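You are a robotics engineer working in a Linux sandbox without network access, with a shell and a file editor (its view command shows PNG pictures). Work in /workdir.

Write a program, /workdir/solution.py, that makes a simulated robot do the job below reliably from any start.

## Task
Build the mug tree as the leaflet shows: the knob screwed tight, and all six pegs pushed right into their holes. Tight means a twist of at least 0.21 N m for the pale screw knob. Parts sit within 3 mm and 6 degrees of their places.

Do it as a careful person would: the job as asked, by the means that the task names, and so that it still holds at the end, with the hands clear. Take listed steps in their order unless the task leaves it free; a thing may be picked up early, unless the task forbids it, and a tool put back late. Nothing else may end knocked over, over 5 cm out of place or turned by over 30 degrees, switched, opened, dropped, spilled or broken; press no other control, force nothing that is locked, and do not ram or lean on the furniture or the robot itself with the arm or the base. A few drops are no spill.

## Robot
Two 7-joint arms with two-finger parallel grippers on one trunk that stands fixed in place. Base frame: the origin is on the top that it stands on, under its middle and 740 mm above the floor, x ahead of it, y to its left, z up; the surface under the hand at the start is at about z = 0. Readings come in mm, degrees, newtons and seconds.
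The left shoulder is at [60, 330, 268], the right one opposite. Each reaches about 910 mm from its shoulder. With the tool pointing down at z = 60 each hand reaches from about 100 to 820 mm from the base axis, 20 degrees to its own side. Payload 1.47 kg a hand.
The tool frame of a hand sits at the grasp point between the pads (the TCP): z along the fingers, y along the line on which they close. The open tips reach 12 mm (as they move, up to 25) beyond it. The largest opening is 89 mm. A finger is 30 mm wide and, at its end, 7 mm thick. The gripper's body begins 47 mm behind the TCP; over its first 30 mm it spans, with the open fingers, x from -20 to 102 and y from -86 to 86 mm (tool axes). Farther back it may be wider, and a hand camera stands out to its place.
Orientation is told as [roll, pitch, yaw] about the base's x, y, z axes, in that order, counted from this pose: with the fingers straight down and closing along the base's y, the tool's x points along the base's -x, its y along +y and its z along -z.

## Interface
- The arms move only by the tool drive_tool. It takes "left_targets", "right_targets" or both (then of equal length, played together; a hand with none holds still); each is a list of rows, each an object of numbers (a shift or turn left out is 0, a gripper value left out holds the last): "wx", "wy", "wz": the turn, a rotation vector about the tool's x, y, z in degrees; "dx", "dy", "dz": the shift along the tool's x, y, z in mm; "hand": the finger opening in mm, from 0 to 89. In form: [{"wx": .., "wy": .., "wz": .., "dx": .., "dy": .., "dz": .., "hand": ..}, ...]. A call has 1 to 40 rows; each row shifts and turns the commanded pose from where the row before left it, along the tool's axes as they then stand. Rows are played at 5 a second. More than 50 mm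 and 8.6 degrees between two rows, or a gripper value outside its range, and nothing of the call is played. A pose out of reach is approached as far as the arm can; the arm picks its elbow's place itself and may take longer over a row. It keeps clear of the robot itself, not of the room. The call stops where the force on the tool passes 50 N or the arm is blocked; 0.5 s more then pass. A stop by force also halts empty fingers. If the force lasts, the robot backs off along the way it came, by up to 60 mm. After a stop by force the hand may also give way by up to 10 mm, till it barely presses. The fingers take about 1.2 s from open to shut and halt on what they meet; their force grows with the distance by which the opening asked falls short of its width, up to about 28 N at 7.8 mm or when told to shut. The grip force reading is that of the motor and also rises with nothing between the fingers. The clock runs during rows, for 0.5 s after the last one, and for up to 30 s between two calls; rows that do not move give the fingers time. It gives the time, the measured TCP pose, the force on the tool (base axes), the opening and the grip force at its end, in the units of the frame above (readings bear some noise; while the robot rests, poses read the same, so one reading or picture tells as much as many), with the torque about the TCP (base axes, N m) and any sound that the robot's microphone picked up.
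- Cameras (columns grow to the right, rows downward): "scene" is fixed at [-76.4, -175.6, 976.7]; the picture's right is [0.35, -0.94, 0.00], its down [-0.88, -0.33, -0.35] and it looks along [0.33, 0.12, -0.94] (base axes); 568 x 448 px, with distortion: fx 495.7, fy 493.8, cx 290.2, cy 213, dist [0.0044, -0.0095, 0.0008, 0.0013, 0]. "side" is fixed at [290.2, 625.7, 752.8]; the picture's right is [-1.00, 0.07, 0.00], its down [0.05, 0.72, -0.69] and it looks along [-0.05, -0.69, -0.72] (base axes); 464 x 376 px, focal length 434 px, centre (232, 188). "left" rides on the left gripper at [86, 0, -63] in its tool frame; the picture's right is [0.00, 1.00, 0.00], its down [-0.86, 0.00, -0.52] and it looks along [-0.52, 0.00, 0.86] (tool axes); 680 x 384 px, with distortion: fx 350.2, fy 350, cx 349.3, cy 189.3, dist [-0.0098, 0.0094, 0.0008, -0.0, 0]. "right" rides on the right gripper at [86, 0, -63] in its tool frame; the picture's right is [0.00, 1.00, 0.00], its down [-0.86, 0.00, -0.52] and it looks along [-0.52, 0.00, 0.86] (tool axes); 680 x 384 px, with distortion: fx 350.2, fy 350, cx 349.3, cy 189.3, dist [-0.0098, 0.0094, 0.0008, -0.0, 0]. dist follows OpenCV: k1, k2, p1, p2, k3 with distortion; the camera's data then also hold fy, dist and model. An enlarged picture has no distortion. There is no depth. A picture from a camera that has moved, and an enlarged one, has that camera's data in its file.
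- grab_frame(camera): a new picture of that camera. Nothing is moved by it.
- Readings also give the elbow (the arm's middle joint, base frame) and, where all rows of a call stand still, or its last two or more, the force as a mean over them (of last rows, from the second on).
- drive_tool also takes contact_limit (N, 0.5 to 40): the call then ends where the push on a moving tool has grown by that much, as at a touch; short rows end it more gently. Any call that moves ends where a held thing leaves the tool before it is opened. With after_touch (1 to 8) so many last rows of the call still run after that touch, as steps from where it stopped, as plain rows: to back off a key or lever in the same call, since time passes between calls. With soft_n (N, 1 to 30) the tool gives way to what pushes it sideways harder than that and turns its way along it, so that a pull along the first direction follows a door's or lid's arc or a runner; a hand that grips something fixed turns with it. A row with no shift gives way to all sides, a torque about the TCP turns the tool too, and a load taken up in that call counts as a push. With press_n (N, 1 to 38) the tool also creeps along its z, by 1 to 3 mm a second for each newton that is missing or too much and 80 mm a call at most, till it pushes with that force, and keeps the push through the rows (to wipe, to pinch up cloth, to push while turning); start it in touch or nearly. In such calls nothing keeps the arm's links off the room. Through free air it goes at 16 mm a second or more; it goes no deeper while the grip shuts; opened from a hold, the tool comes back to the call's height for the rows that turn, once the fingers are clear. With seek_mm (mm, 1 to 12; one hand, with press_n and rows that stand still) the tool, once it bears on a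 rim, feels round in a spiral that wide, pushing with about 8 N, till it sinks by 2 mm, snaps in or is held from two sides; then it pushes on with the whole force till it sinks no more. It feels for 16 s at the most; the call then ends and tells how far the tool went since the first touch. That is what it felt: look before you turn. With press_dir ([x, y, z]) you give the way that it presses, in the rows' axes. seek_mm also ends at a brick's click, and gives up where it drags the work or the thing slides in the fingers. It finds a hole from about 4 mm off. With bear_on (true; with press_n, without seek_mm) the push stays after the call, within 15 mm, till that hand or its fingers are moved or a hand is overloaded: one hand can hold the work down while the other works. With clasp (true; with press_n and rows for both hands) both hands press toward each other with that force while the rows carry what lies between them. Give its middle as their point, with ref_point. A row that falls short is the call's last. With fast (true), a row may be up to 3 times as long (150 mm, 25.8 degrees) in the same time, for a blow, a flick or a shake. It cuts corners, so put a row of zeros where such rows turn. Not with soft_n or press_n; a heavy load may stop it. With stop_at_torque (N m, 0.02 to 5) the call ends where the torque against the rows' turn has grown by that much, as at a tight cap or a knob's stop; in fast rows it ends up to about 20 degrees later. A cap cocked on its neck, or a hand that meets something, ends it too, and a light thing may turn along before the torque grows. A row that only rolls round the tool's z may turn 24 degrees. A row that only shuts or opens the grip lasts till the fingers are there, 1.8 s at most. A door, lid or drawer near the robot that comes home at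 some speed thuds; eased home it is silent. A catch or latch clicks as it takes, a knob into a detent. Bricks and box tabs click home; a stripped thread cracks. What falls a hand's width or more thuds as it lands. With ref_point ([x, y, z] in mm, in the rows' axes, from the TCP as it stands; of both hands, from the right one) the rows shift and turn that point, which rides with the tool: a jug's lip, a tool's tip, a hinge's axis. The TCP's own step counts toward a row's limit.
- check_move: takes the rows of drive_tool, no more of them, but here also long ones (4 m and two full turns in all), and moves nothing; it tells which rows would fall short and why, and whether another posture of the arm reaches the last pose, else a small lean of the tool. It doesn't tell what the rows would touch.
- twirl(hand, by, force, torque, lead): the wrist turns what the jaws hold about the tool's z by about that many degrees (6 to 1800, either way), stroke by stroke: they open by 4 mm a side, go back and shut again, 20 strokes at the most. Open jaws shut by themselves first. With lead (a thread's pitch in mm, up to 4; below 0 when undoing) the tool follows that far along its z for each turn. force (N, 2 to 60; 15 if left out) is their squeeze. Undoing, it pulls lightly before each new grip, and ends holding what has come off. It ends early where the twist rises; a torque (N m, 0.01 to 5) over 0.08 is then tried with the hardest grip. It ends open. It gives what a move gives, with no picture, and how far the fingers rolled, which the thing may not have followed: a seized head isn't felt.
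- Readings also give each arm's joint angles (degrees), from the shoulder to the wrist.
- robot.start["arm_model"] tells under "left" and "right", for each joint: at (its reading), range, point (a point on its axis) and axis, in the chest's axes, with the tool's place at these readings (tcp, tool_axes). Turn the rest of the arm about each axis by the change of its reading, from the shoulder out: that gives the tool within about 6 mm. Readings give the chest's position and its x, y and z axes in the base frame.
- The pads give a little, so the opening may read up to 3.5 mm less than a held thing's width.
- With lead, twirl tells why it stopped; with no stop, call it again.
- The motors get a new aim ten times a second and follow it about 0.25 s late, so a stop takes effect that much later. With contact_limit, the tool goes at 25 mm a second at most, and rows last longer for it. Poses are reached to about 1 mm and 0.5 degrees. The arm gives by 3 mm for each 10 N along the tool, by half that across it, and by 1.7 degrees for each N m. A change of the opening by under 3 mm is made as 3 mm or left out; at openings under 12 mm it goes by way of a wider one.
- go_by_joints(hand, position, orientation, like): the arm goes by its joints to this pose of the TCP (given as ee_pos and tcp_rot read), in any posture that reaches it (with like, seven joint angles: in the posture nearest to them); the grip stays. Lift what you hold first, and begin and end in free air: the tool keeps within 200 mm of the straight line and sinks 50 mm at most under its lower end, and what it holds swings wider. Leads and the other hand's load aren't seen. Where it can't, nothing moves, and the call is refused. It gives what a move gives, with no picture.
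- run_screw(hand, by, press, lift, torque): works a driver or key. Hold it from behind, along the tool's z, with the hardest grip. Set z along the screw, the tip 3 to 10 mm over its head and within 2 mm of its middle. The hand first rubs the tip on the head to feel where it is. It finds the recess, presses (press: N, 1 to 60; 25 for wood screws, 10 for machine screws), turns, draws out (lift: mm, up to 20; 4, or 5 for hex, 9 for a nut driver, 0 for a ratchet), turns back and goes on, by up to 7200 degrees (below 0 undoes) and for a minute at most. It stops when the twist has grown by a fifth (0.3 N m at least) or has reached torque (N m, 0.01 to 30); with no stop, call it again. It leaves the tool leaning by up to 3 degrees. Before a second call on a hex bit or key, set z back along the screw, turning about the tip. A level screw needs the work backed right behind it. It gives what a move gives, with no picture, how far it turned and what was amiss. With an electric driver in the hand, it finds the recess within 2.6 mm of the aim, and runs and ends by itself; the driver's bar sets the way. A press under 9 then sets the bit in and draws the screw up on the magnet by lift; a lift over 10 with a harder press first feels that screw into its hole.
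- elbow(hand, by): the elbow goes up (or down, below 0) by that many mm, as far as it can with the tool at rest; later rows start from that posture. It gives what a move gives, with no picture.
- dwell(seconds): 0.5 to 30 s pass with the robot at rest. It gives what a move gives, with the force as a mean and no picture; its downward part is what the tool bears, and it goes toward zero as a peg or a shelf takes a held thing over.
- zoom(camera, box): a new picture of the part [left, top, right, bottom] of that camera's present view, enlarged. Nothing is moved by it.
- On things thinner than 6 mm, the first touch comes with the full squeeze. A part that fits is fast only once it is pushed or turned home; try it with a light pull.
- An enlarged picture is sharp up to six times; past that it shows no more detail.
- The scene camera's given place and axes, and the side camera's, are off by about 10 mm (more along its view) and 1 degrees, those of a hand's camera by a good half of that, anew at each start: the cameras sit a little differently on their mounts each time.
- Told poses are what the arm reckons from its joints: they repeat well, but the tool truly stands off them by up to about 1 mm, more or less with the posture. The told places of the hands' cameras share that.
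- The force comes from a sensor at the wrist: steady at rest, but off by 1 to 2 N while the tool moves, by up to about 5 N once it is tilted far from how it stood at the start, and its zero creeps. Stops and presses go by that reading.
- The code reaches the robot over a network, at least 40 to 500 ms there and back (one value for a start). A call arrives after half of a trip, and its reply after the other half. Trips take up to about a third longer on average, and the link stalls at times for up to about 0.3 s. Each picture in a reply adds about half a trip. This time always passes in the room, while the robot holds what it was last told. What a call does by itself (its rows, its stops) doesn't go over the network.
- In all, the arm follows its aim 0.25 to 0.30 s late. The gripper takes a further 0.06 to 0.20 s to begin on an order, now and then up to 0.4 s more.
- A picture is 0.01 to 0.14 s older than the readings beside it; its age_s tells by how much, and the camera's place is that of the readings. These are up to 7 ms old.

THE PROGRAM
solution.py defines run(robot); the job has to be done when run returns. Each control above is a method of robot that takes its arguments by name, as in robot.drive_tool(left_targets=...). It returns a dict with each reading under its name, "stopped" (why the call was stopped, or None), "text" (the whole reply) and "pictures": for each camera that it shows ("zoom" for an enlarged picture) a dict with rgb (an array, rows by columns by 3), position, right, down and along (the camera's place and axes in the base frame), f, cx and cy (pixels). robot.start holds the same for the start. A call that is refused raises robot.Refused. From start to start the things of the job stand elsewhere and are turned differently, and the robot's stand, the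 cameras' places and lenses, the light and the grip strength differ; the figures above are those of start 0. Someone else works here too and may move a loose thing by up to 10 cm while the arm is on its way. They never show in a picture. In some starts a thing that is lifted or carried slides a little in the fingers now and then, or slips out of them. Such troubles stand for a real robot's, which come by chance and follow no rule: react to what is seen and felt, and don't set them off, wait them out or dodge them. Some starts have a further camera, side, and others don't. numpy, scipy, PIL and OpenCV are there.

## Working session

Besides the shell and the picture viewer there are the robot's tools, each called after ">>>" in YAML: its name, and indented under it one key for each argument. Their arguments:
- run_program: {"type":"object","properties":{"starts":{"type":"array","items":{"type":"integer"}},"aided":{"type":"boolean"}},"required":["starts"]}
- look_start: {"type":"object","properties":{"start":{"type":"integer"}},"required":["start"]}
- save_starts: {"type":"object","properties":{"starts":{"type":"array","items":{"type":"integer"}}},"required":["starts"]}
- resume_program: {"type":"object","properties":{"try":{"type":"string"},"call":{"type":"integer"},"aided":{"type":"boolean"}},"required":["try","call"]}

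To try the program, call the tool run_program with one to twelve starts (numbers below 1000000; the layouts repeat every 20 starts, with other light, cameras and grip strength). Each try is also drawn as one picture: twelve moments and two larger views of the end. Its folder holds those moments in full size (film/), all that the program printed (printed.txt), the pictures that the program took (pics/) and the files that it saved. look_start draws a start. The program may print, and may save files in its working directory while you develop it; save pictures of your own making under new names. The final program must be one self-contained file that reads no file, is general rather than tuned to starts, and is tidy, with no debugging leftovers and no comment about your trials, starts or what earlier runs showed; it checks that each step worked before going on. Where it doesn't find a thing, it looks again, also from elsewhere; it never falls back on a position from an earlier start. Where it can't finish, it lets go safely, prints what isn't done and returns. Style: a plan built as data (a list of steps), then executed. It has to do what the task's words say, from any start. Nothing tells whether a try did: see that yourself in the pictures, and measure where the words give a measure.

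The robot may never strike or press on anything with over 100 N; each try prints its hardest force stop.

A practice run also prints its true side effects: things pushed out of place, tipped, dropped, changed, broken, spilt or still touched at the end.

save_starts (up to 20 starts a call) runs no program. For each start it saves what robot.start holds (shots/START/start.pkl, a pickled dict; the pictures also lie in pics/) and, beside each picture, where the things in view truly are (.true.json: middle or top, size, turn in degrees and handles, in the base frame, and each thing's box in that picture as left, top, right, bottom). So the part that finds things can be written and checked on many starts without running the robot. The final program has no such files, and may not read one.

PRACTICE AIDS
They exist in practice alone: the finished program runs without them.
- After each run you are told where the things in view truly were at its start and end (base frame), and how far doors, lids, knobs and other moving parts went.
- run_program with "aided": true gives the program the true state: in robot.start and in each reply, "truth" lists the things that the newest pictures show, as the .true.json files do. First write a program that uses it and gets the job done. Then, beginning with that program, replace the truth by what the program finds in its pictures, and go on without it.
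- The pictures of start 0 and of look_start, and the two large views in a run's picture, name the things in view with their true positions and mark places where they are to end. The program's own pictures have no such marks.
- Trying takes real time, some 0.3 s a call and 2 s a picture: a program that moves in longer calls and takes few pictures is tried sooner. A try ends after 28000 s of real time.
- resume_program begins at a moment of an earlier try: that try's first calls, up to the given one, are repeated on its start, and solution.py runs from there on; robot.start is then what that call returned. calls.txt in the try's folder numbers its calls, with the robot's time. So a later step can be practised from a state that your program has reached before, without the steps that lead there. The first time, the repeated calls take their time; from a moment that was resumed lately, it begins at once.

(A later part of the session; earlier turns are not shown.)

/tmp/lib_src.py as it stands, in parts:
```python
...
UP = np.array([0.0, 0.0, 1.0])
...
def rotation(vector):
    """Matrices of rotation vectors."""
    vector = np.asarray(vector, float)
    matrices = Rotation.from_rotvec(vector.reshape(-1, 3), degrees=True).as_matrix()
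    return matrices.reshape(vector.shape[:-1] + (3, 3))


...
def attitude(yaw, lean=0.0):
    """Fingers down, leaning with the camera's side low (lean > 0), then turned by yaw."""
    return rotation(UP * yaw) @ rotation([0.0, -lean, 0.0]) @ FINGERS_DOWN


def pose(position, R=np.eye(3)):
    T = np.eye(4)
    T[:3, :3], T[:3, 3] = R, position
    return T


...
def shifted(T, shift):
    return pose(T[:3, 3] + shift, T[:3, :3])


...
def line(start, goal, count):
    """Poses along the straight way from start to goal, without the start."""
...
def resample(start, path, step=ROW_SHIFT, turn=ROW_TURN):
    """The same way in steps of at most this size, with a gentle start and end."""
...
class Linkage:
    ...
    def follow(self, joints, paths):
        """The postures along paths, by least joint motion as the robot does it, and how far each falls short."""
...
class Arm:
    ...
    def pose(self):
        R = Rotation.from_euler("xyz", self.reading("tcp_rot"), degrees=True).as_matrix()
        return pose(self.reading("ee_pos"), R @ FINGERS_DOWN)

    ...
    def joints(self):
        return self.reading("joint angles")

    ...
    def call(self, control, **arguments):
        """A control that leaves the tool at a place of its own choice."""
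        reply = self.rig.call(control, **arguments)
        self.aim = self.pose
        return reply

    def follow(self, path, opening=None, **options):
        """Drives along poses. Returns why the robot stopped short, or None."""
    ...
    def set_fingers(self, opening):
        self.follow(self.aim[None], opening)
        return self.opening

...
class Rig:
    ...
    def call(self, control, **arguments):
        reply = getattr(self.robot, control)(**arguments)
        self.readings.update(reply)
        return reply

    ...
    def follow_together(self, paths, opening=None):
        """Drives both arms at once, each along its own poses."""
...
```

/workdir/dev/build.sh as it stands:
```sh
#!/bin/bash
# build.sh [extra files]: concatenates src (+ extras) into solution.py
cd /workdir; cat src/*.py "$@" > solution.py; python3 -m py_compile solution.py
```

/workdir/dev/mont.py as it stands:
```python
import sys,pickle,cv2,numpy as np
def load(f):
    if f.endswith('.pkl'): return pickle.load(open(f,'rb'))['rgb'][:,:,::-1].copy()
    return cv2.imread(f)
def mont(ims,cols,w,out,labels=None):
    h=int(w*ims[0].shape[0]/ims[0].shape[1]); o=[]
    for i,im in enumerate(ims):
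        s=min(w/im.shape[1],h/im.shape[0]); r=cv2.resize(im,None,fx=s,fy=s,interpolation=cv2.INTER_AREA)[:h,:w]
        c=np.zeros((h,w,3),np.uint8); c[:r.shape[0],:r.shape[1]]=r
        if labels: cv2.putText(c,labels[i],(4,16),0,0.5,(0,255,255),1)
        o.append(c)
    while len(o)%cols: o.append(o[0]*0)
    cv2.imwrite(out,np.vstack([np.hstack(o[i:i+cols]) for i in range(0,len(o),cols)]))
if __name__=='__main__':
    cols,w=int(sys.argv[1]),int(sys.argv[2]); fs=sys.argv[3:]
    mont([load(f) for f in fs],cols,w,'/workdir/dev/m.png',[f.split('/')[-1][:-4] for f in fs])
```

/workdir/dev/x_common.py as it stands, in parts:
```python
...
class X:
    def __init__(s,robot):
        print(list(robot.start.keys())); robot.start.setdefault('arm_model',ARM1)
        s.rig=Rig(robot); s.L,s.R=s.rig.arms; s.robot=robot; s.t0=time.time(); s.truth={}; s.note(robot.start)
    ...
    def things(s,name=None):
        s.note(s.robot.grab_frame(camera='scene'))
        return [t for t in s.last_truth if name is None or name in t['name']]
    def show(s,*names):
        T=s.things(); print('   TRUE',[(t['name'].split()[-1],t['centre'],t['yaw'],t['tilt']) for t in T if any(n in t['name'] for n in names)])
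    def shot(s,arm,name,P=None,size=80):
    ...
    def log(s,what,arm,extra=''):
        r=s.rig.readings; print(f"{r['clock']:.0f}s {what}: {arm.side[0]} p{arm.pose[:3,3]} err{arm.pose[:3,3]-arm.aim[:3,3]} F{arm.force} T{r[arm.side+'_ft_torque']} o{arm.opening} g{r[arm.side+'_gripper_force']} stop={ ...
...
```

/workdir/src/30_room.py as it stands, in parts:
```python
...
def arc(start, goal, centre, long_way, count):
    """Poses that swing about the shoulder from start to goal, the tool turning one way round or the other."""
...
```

```bash
cd /workdir && R=runs/007_start1; cut -c1-260 $R/printed.txt | head -22; tail -4 $R/calls.txt; python3 dev/mont.py 3 620 $R/hub2_hover.pkl $R/hub2_held.pkl $R/hub2_near.pkl $R/hub2_done.pkl $R/collar_held.pkl $R/collar_near.pkl $R/knob_side.pkl $R/knob_sidew.pkl $R/knob_hover.pkl $R/knob_held.pkl $R/knob_near.pkl $R/knob_on.pkl
```

```text
['stopped', 'text', 'clock', 'left_ee_pos', 'left_tcp_rot', 'left_contact_force', 'left_ft_torque', 'left_opening', 'left_gripper_force', 'left_joint angles', 'left_elbow', 'right_ee_pos', 'right_tcp_rot', 'right_contact_force', 'right_ft_torque', 'right_openi
  routes 8 0.3s [(12, 4.2), (13, 5.5), (11, 5.9)]
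79s arrived: l p[143.2   3.5 113.8] err[ 0.2 -0.5 -0.9] F[0.1 0.  0.3] T[0.01, 0.01, 0.01] o82.0 g0.0 stop=None [ 28.8 -21.8  48.2 152.4  23.1  44.8  58.3] []
83s down: l p[143.    3.4  39.1] err[ 0.  -0.6 -0.6] F[0.1 0.  0.2] T[0.01, 0.01, 0.01] o82.0 g0.0 stop=None  []
86s shut: l p[143.1   3.4  39.3] err[ 0.1 -0.6 -0.4] F[0.  0.3 1.3] T[0.03, 0.0, 0.02] o57.6 g26.8 stop=None  []
  routes 8 0.1s [(0, 1.7), (0, 2.2), (1, 2.5)]
90s arrived: l p[354.  -30.2 350.5] err[0.4 0.3 0.2] F[ 0.  -0.1 -0.7] T[0.03, 0.0, 0.01] o57.6 g26.8 stop=None [23.3 -2.9 26.5 99.7  1.7 82.8  2.9] []
93s enter: l p[354.1 -30.  317.3] err[0. 0. 0.] F[-0.1  0.  -0.7] T[0.05, -0.01, 0.01] o57.6 g27.1 stop=stopped in row 1 (left hand): the force on the tool changed by as much as was asked; the commanded pose now lies on the row's line, as far along as the tool
118s seek: l p[354.  -30.5 239.4] err[0. 0. 0.] F[-3.3  0.9  3.5] T[0.01, 0.04, -0.01] o57.6 g26.7 stop=None [354.5 -30.1 200.1] ['the left tool went since the first touch: [0.2, -0.3, 0.1]']
119s seat: l p[354.1 -31.  239.4] err[0. 0. 0.] F[-4.6  3.9 10.3] T[0.08, 0.08, 0.02] o57.6 g26.6 stop=None [354.6 -30.6 200.1] []
   TRUE [('foot', [353.0, -31.0, 141.0], 8.0, 0), ('hub', [353.0, -31.0, 225.0], 84.0, 0), ('hub', [353.0, -31.0, 123.0], 31.0, 0), ('spacer', [353.0, -31.0, 174.0], 44.0, 0), ('collar', [322.0, 92.0, 10.0], -135.0, 0)]
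  routes 26 0.3s [(10, 9.5), (9, 9.5), (10, 10.2)]
127s arrived: l p[320.9  92.1 101.4] err[-1.1  0.1  0.7] F[-0.3 -0.1  0.1] T[0.01, -0.06, 0.01] o60.8 g0.1 stop=None [ 19.  -10.5  23.9 150.6   6.7  39.5   7.1] []
131s down: l p[321.2  91.7  25.8] err[-0.8 -0.3  0.1] F[ 0.  -0.1  0. ] T[0.01, 0.0, 0.01] o60.8 g0.0 stop=None  []
133s shut: l p[321.2  91.7  25.9] err[-0.8 -0.3  0.2] F[ 0.  -0.2  0.5] T[0.01, -0.01, 0.01] o35.6 g27.5 stop=None  []
  routes 46 0.3s [(23, 1.6), (0, 1.6), (1, 1.7)]
138s arrived: l p[352.9 -30.3 336.6] err[-0.2 -0.2 -0.3] F[-0.1  0.1 -0.4] T[-0.02, -0.02, 0.0] o35.6 g28.2 stop=None [ 22.9  -3.   27.  102.1   1.7  80.8   4.4] []
141s enter: l p[353.1 -30.4 287.4] err[-0.  -0.3  0.5] F[ 0.8 -0.4 -0.1] T[0.02, -0.01, 0.01] o35.6 g27.8 stop=None [353.9 -30.4 261.5] []
143s seat: l p[353.1 -30.5 275.7] err[0. 0. 0.] F[-0.5  1.3  5.3] T[0.12, 0.0, 0.01] o35.6 g27.7 stop=None [353.9 -30.5 249.8] []
   TRUE [('foot', [353.0, -31.0, 141.0], 8.0, 0), ('hub', [353.0, -31.0, 225.0], 84.0, 0), ('hub', [353.0, -31.0, 123.0], 31.0, 0), ('spacer', [353.0, -31.0, 174.0], 44.0, 0), ('collar', [353.0, -31.0, 260.0], -149.0, 0)]
  routes 2 0.0s [(0, 1.6), (0, 2.2)]
150s arrived: l p[300.6 300.4 351. ] err[0.6 0.4 1. ] F[ 0.2  0.  -0.1] T[0.01, 0.03, 0.0] o56.4 g0.0 stop=None [ 18.5 -46.4  -6.7 134.1  -5.   92.  -76.7] []
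109 171.4 s grab_frame
110 171.7 s grab_frame
111 191.8 s twirl
112 192.0 s grab_frame
```

View /workdir/dev/m.png

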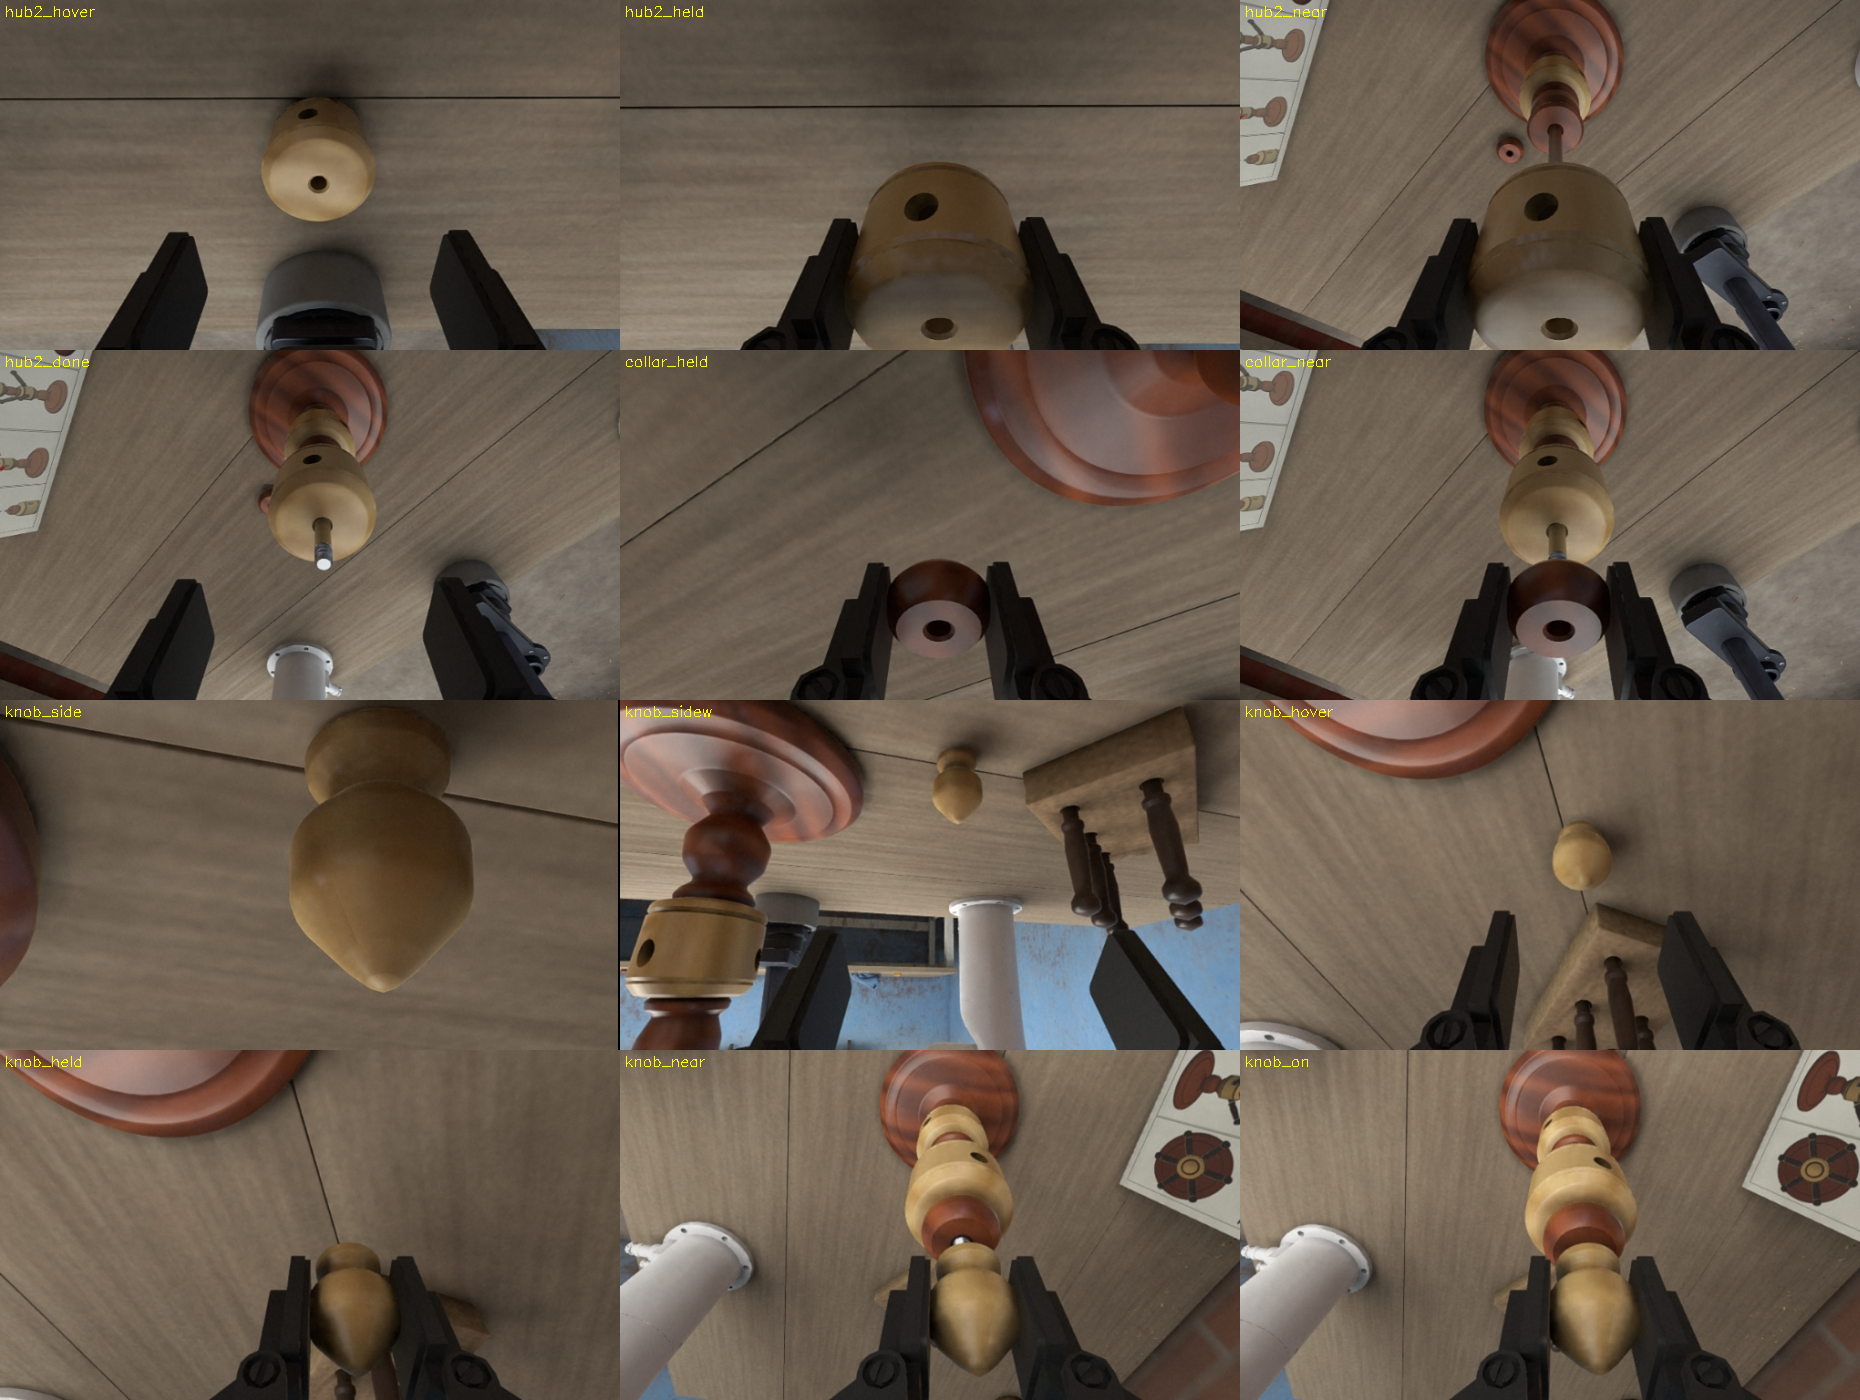

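```bash
cd /workdir && cat > dev/x3.py <<'EOF'
def run(robot):
    x=X(robot); L,R=x.L,x.R
    print([t for t in x.things() if 'knob' in t['name']])
    for k in range(6):
        R.set_fingers(0)
        start=R.aim; n=13; t=time.time()
        if k==0:
            R.set_fingers(42); a=-(R.joints[6]+160); print('J7',R.joints[6]); 
            R.follow(np.array([R.aim@pose([0,0,0],rotation(UP*a*(i+1)/10)) for i in range(10)])); print('J7',R.joints[6]); R.set_fingers(0); start=R.aim
        path=np.array([start@pose([0,0,1.25*24*(i+1)/360],rotation(UP*23.9*(i+1))) for i in range(n)])
        st=R.follow(path,stop_at_torque=0.08); x.log('turn',R,R.joints[6]); x.show('foot','knob','hub','collar')
        if st: break
        R.set_fingers(42); start=R.aim
        R.follow(np.array([start@pose([0,0,0],rotation(-UP*23.9*(i+1))) for i in range(n)]))
    R.call('twirl',hand='right',by=900,lead=1.25,torque=0.3); x.log('twirl',R); x.show('foot','knob','hub','collar')
    print([t for t in x.things() if 'knob' in t['name']])
EOF
sed -i 's/print(list(robot.start.keys())); //' dev/x_common.py
dev/build.sh dev/x_common.py dev/x3.py
```

```text
(no output)
```

>>> resume_program:
  try: "007_start1"
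  call: 112
  aided: true

```text
start 1: the program crashed; ended at 196 s after 4 calls; force stops 0; side effects: none; picture: runs/008_start1/film.png
truly, at the start (base frame, mm): mug tree foot middle [354.0, -30.0, 141.0], turned 1.0 degrees; pale peg hub middle [143.0, 4.0, 25.0], turned 130.0 degrees; dark mug peg middle [405.0, -249.0, 56.0], turned 53.0 degrees; dark mug peg middle [376.0, -287.0, 56.0], turned 53.0 degrees; dark mug peg middle [347.0, -325.0, 56.0], turned 53.0 degrees; pale peg hub middle [390.0, 203.0, 25.0], turned -22.0 degrees; dark mug peg middle [443.0, -278.0, 56.0], turned 53.0 degrees; dark mug peg middle [414.0, -316.0, 56.0], turned 53.0 degrees; dark mug peg middle [385.0, -354.0, 56.0], turned 53.0 degrees; long red spacer middle [450.0, 296.0, 26.0], turned -23.0 degrees; short red collar middle [322.0, 92.0, 10.0], turned -135.0 degrees; pale screw knob middle [402.0, -168.0, 24.0], turned 110.0 degrees; peg block middle [395.0, -301.0, 14.0], turned -127.0 degrees; mug tree leaflet middle [659.0, 162.0, 133.0], turned -82.0 degrees
truly, at the end (base frame, mm): mug tree foot middle [354.0, -30.0, 141.0], turned 8.0 degrees; pale peg hub middle [354.0, -31.0, 225.0], turned 82.0 degrees; dark mug peg middle [405.0, -249.0, 56.0], turned 53.0 degrees; dark mug peg middle [376.0, -287.0, 56.0], turned 53.0 degrees; dark mug peg middle [347.0, -325.0, 56.0], turned 53.0 degrees; pale peg hub middle [354.0, -30.0, 123.0], turned 31.0 degrees; dark mug peg middle [443.0, -278.0, 56.0], turned 53.0 degrees; dark mug peg middle [414.0, -316.0, 56.0], turned 53.0 degrees; dark mug peg middle [385.0, -354.0, 56.0], turned 53.0 degrees; long red spacer middle [354.0, -31.0, 174.0], turned 42.0 degrees; short red collar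 middle [354.0, -31.0, 260.0], turned -150.0 degrees; pale screw knob middle [354.0, -30.0, 301.0], turned 141.0 degrees; peg block middle [395.0, -301.0, 14.0], turned -127.0 degrees; mug tree leaflet middle [659.0, 162.0, 133.0], turned -82.0 degrees
[{'name': 'pale screw knob', 'centre': [354.0, -30.0, 301.0], 'size': [31.0, 31.0, 48.0], 'yaw': 141.0, 'tilt': 0, 'foot_top_z': [277.0, 325.0]}]
J7 117.5
Traceback (most recent call last):
  File "solution.py", line 525, in run
    R.follow(np.array([R.aim@pose([0,0,0],rotation(UP*a*(i+1)/10)) for i in range(10)])); print('J7',R.joints[6]); R.set_fingers(0); start=R.aim
    ~~~~~~~~^^^^^^^^^^^^^^^^^^^^^^^^^^^^^^^^^^^^^^^^^^^^^^^^^^^^^^^^^^^^^^^^^^^^^^^^^^^^
  File "solution.py", line 279, in follow
    reply = self.rig.call("drive_tool", **{f"{self.side}_targets": rows_for(self.aim, part, opening)}, **options)
  File "solution.py", line 312, in call
    reply = getattr(self.robot, control)(**arguments)
Refused: row 1 steps farther than a row can; nothing moved
```

```bash
cd /workdir; cut -c1-420 runs/008_start1/printed.txt
```

```text
[{'name': 'pale screw knob', 'centre': [354.0, -30.0, 301.0], 'size': [31.0, 31.0, 48.0], 'yaw': 141.0, 'tilt': 0, 'foot_top_z': [277.0, 325.0]}]
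J7 117.5
Traceback (most recent call last):
  File "solution.py", line 525, in run
    R.follow(np.array([R.aim@pose([0,0,0],rotation(UP*a*(i+1)/10)) for i in range(10)])); print('J7',R.joints[6]); R.set_fingers(0); start=R.aim
    ~~~~~~~~^^^^^^^^^^^^^^^^^^^^^^^^^^^^^^^^^^^^^^^^^^^^^^^^^^^^^^^^^^^^^^^^^^^^^^^^^^^^
  File "solution.py", line 279, in follow
    reply = self.rig.call("drive_tool", **{f"{self.side}_targets": rows_for(self.aim, part, opening)}, **options)
  File "solution.py", line 312, in call
    reply = getattr(self.robot, control)(**arguments)
Refused: row 1 steps farther than a row can; nothing moved
```

```bash
cd /workdir && sed -i 's|(i+1)/10)) for i in range(10)|(i+1)/14)) for i in range(14)|' dev/x3.py && dev/build.sh dev/x_common.py dev/x3.py
```

```text
(no output)
```

>>> resume_program:
  try: "007_start1"
  call: 112
  aided: true

```text
start 1: the program ran to its end; ended at 337 s after 37 calls; force stops 0; side effects: none; picture: runs/009_start1/film.png
truly, at the start (base frame, mm): mug tree foot middle [354.0, -30.0, 141.0], turned 1.0 degrees; pale peg hub middle [143.0, 4.0, 25.0], turned 130.0 degrees; dark mug peg middle [405.0, -249.0, 56.0], turned 53.0 degrees; dark mug peg middle [376.0, -287.0, 56.0], turned 53.0 degrees; dark mug peg middle [347.0, -325.0, 56.0], turned 53.0 degrees; pale peg hub middle [390.0, 203.0, 25.0], turned -22.0 degrees; dark mug peg middle [443.0, -278.0, 56.0], turned 53.0 degrees; dark mug peg middle [414.0, -316.0, 56.0], turned 53.0 degrees; dark mug peg middle [385.0, -354.0, 56.0], turned 53.0 degrees; long red spacer middle [450.0, 296.0, 26.0], turned -23.0 degrees; short red collar middle [322.0, 92.0, 10.0], turned -135.0 degrees; pale screw knob middle [402.0, -168.0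, 24.0], turned 110.0 degrees; peg block middle [395.0, -301.0, 14.0], turned -127.0 degrees; mug tree leaflet middle [659.0, 162.0, 133.0], turned -82.0 degrees
truly, at the end (base frame, mm): mug tree foot middle [354.0, -31.0, 141.0], turned 104.0 degrees; pale peg hub middle [354.0, -31.0, 225.0], turned 177.0 degrees; dark mug peg middle [405.0, -249.0, 56.0], turned 53.0 degrees; dark mug peg middle [376.0, -287.0, 56.0], turned 53.0 degrees; dark mug peg middle [347.0, -325.0, 56.0], turned 53.0 degrees; pale peg hub middle [354.0, -31.0, 123.0], turned 126.0 degrees; dark mug peg middle [443.0, -278.0, 56.0], turned 53.0 degrees; dark mug peg middle [414.0, -316.0, 56.0], turned 53.0 degrees; dark mug peg middle [385.0, -354.0, 56.0], turned 53.0 degrees; long red spacer middle [354.0, -31.0, 174.0], turned 138.0 degrees; short red collar middle [354.0, -31.0, 260.0], turned -56.0 degrees; pale screw knob middle [354.0, -31.0, 294.0], turned 19.0 degrees; peg block middle [395.0, -301.0, 14.0], turned -127.0 degrees; mug tree leaflet middle [659.0, 162.0, 133.0], turned -82.0 degrees
, 0.01] o31.2 g28.3 stop=None 149.7 []
   TRUE [('foot', [355.0, -31.0, 141.0], 2.0, 0), ('hub', [355.0, -31.0, 225.0], 76.0, 0), ('hub', [355.0, -31.0, 123.0], 25.0, 0), ('collar', [354.0, -31.0, 260.0], -156.0, 0), ('knob', [354.0, -31.0, 300.0], -169.0, 0)]
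217s turn: r p[353.7 -30.  311.4] err[-0.  -0.2  0.1] F[-1.8 -0.4  0.2] T[-0.04, -0.04, 0.0] o30.4 g28.2 stop=None 149.8 []
   TRUE [('foot', [354.0, -30.0, 141.0], 0.0, 0), ('hub', [354.0, -30.0, 225.0], 74.0, 0), ('hub', [354.0, -30.0, 123.0], 23.0, 0), ('collar', [354.0, -30.0, 260.0], -158.0, 0), ('knob', [354.0, -30.0, 299.0], -120.0, 0)]
230s turn: r p[354.1 -29.8 310.3] err[ 0.4 -0.   0. ] F[ 1.9 -1.   0.4] T[-0.08, -0.07, 0.04] o30.8 g28.1 stop=None 150.5 []
   TRUE [('foot', [355.0, -31.0, 141.0], -2.0, 0), ('hub', [355.0, -31.0, 225.0], 71.0, 0), ('hub', [356.0, -31.0, 123.0], 20.0, 0), ('collar', [355.0, -30.0, 260.0], -161.0, 0), ('knob', [354.0, -30.0, 298.0], -71.0, 0)]
242s turn: r p[354.4 -30.  309. ] err[ 0.7 -0.2 -0.2] F[0.2 2.1 0.2] T[-0.01, -0.15, 0.01] o31.2 g27.8 stop=None 150.2 []
   TRUE [('foot', [355.0, -28.0, 141.0], -11.0, 0), ('hub', [355.0, -28.0, 225.0], 63.0, 0), ('hub', [355.0, -28.0, 123.0], 12.0, 0), ('collar', [355.0, -28.0, 260.0], -169.0, 0), ('knob', [355.0, -28.0, 297.0], -22.0, 0)]
254s turn: r p[354.5 -29.5 307.9] err[ 0.8  0.3 -0.2] F[0.8 2.3 3. ] T[-0.09, -0.03, 0.03] o30.0 g27.9 stop=None 149.9 []
   TRUE [('foot', [356.0, -27.0, 141.0], -36.0, 0), ('hub', [356.0, -27.0, 226.0], 37.0, 0), ('hub', [356.0, -27.0, 124.0], -14.0, 0), ('collar', [355.0, -28.0, 261.0], 165.0, 0), ('knob', [355.0, -28.0, 296.0], 27.0, 0)]
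266s turn: r p[354.1 -28.8 307.2] err[0.4 1.  0.2] F[-0.4  2.7  2.8] T[-0.09, 0.06, 0.02] o30.8 g28.0 stop=None 150.2 []
   TRUE [('foot', [355.0, -25.0, 141.0], -69.0, 1), ('hub', [355.0, -26.0, 226.0], 4.0, 1), ('hub', [355.0, -25.0, 124.0], -47.0, 1), ('collar', [355.0, -26.0, 261.0], 132.0, 1), ('knob', [355.0, -26.0, 296.0], 77.0, 1)]
336s twirl: r p[353.1 -30.6 303.6] err[0. 0. 0.] F[0.  0.1 0.2] T[-0.04, -0.03, 0.0] o44.9 g0.0 stop=None  ['fingers rolled: 737.0', 'strokes: 8']
   TRUE [('foot', [354.0, -31.0, 141.0], 104.0, 0), ('hub', [354.0, -31.0, 225.0], 177.0, 0), ('hub', [354.0, -31.0, 123.0], 126.0, 0), ('collar', [354.0, -31.0, 260.0], -56.0, 0), ('knob', [354.0, -31.0, 294.0], 19.0, 0)]
[{'name': 'pale screw knob', 'centre': [354.0, -31.0, 294.0], 'size': [31.0, 31.0, 48.0], 'yaw': 19.0, 'tilt': 0, 'foot_top_z': [270.0, 318.0]}]
```

```bash
cd /workdir; cut -c1-420 runs/009_start1/printed.txt | head -8; tail -n +113 runs/009_start1/calls.txt | tr '\n' ';'
```

```text
[{'name': 'pale screw knob', 'centre': [354.0, -30.0, 301.0], 'size': [31.0, 31.0, 48.0], 'yaw': 141.0, 'tilt': 0, 'foot_top_z': [277.0, 325.0]}]
J7 117.5
J7 -156.4
205s turn: r p[353.9 -30.1 313.1] err[ 0.2 -0.3  0.7] F[ 2.  -0.6  0.6] T[-0.04, -0.11, 0.01] o31.2 g28.3 stop=None 149.7 []
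   TRUE [('foot', [355.0, -31.0, 141.0], 2.0, 0), ('hub', [355.0, -31.0, 225.0], 76.0, 0), ('hub', [355.0, -31.0, 123.0], 25.0, 0), ('collar', [354.0, -31.0, 260.0], -156.0, 0), ('knob', [354.0, -31.0, 300.0], -169.0, 0)]
217s turn: r p[353.7 -30.  311.4] err[-0.  -0.2  0.1] F[-1.8 -0.4  0.2] T[-0.04, -0.04, 0.0] o30.4 g28.2 stop=None 149.8 []
   TRUE [('foot', [354.0, -30.0, 141.0], 0.0, 0), ('hub', [354.0, -30.0, 225.0], 74.0, 0), ('hub', [354.0, -30.0, 123.0], 23.0, 0), ('collar', [354.0, -30.0, 260.0], -158.0, 0), ('knob', [354.0, -30.0, 299.0], -120.0, 0)]
230s turn: r p[354.1 -29.8 310.3] err[ 0.4 -0.   0. ] F[ 1.9 -1.   0.4] T[-0.08, -0.07, 0.04] o30.8 g28.1 stop=None 150.5 []
113 192.3 s grab_frame;114 194.1 s drive_tool;115 195.2 s drive_tool;116 198.8 s drive_tool;117 200.4 s drive_tool;118 204.9 s drive_tool;119 205.2 s grab_frame;120 206.7 s drive_tool;121 210.1 s drive_tool;122 211.7 s drive_tool;123 217.4 s drive_tool;124 217.7 s grab_frame;125 219.2 s drive_tool;126 222.6 s drive_tool;127 224.1 s drive_tool;128 229.5 s drive_tool;129 229.7 s grab_frame;130 231.2 s drive_tool;131 234.6 s drive_tool;132 236.2 s drive_tool;133 241.9 s drive_tool;134 242.2 s grab_frame;135 243.7 s drive_tool;136 247.0 s drive_tool;137 248.6 s drive_tool;138 253.6 s drive_tool;139 253.8 s grab_frame;140 255.3 s drive_tool;141 258.7 s drive_tool;142 260.2 s drive_tool;143 265.6 s drive_tool;144 265.9 s grab_frame;145 267.1 s drive_tool;146 270.7 s drive_tool;147 336.0 s twirl;148 336.2 s grab_frame;149 336.6 s grab_frame;
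```

```bash
cd /workdir
cat > /tmp/t3.py <<'EOF'
import json,numpy as np,cv2,glob,pickle
ims=[]
for s in range(20):
    T={}
    for f in glob.glob(f'/workdir/shots/{s}/pics/000_*.true.json'):
        for t in json.load(open(f))['things']: T[(t['name'],*t['centre'])]=t
    im=np.full((330,400,3),255,np.uint8); k=0.27
    px=lambda p:(int(200-p[1]*k),int(290-p[0]*k))
    for y in (330,-330,0): cv2.circle(im,px((60 if y else 0,y)),int(60*k),(150,150,150),-1)
    for x in range(0,900,200): cv2.line(im,px((x,-700)),px((x,700)),(230,230,230),1)
    for y in range(-600,700,200): cv2.line(im,px((-100,y)),px((1000,y)),(230,230,230),1)
    for t in T.values():
        n=t['name']; c=np.array(t['centre'][:2])
        if 'leaflet' in n or 'block' in n:
            a=np.radians(t['yaw']); u=np.array([np.cos(a),np.sin(a)])*t['size'][0]/2; v=np.array([-np.sin(a),np.cos(a)])*t['size'][1]/2
            cv2.polylines(im,[np.array([px(c+i*u+j*v) for i,j in((1,1),(1,-1),(-1,-1),(-1,1))])],True,(0,0,0),1)
        else:
            col=(0,0,200) if 'red' in n or 'foot' in n else (0,190,220) if 'hub' in n else (0,160,0) if 'knob' in n else (60,60,60)
            cv2.circle(im,px(c),int(t['size'][0]/2*k+.5),col,-1 if not t['tilt'] else 2)
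    st=pickle.load(open(f'/workdir/shots/{s}/start.pkl','rb'))
    for a in('left','right'): cv2.drawMarker(im,px(st[a+'_ee_pos']),(255,0,0),0,8)
    cv2.putText(im,str(s),(5,20),0,.7,(0,0,0),2); cv2.rectangle(im,(0,0),(399,329),(0,0,0),1); ims.append(im)
cv2.imwrite('/workdir/dev/layouts.png',np.vstack([np.hstack(ims[i:i+5]) for i in range(0,20,5)]))
EOF
python3 /tmp/t3.py
```

```text
(no output)
```

View /workdir/dev/layouts.png

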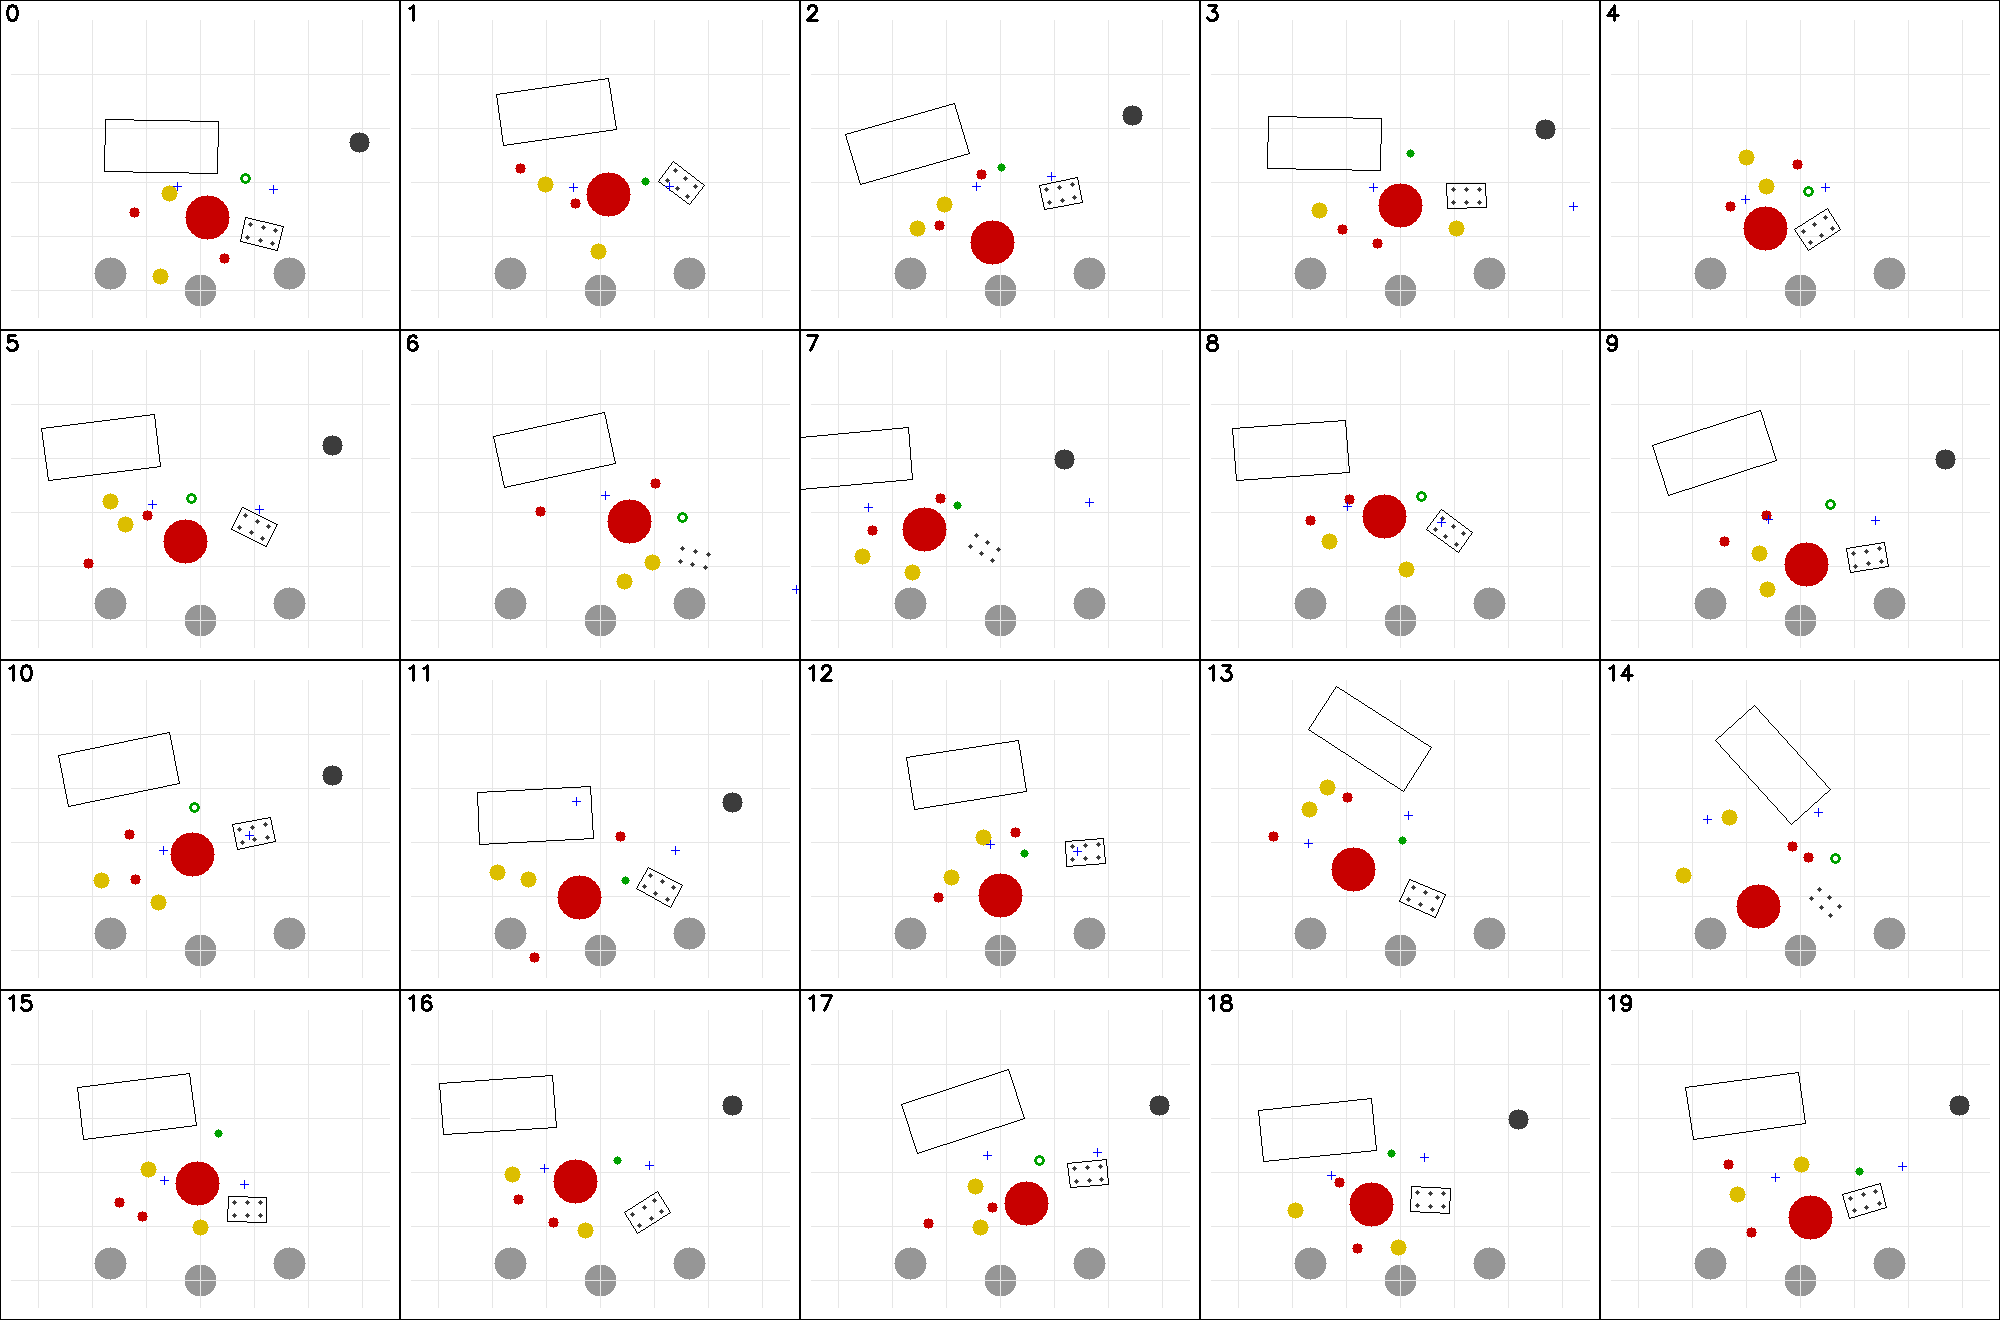

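```bash
cd /workdir && cat > dev/x4.py <<'EOF'
def run(robot):
    x=X(robot); L,R=x.L,x.R; print(time.time()%10000)
    pickle.dump(dict(robot.start),open('start.pkl','wb'))
    for i,(a,b,o) in enumerate([((310,340,90,-15),(310,140,90,-15),89),((310,120,90,-15),(310,360,90,-15),89),((400,230,165,-15),(400,230,165,-15),30)]):
        paths=[]
        for arm,s,(px,py,yaw,lean) in ((L,1,a),(R,-1,b)):
            up=shifted(arm.aim,UP*max(0,360-arm.aim[2,3]))
            paths.append(resample(arm.aim,np.concatenate([up[None],arc(up,pose([px,s*py,410],attitude(s*yaw,lean)),arm.linkage.shoulder,False,20)])))
        st=x.rig.follow_together(paths,o); print(st,L.pose[:3,3],R.pose[:3,3],L.joints.round(),R.joints.round()) if st or i==2 else 0
        x.shot(L,f'sv{i}L'); x.shot(R,f'sv{i}R')
    print(time.time()%10000)
EOF
dev/build.sh dev/x_common.py dev/x4.py; nproc
```

```text
2
```

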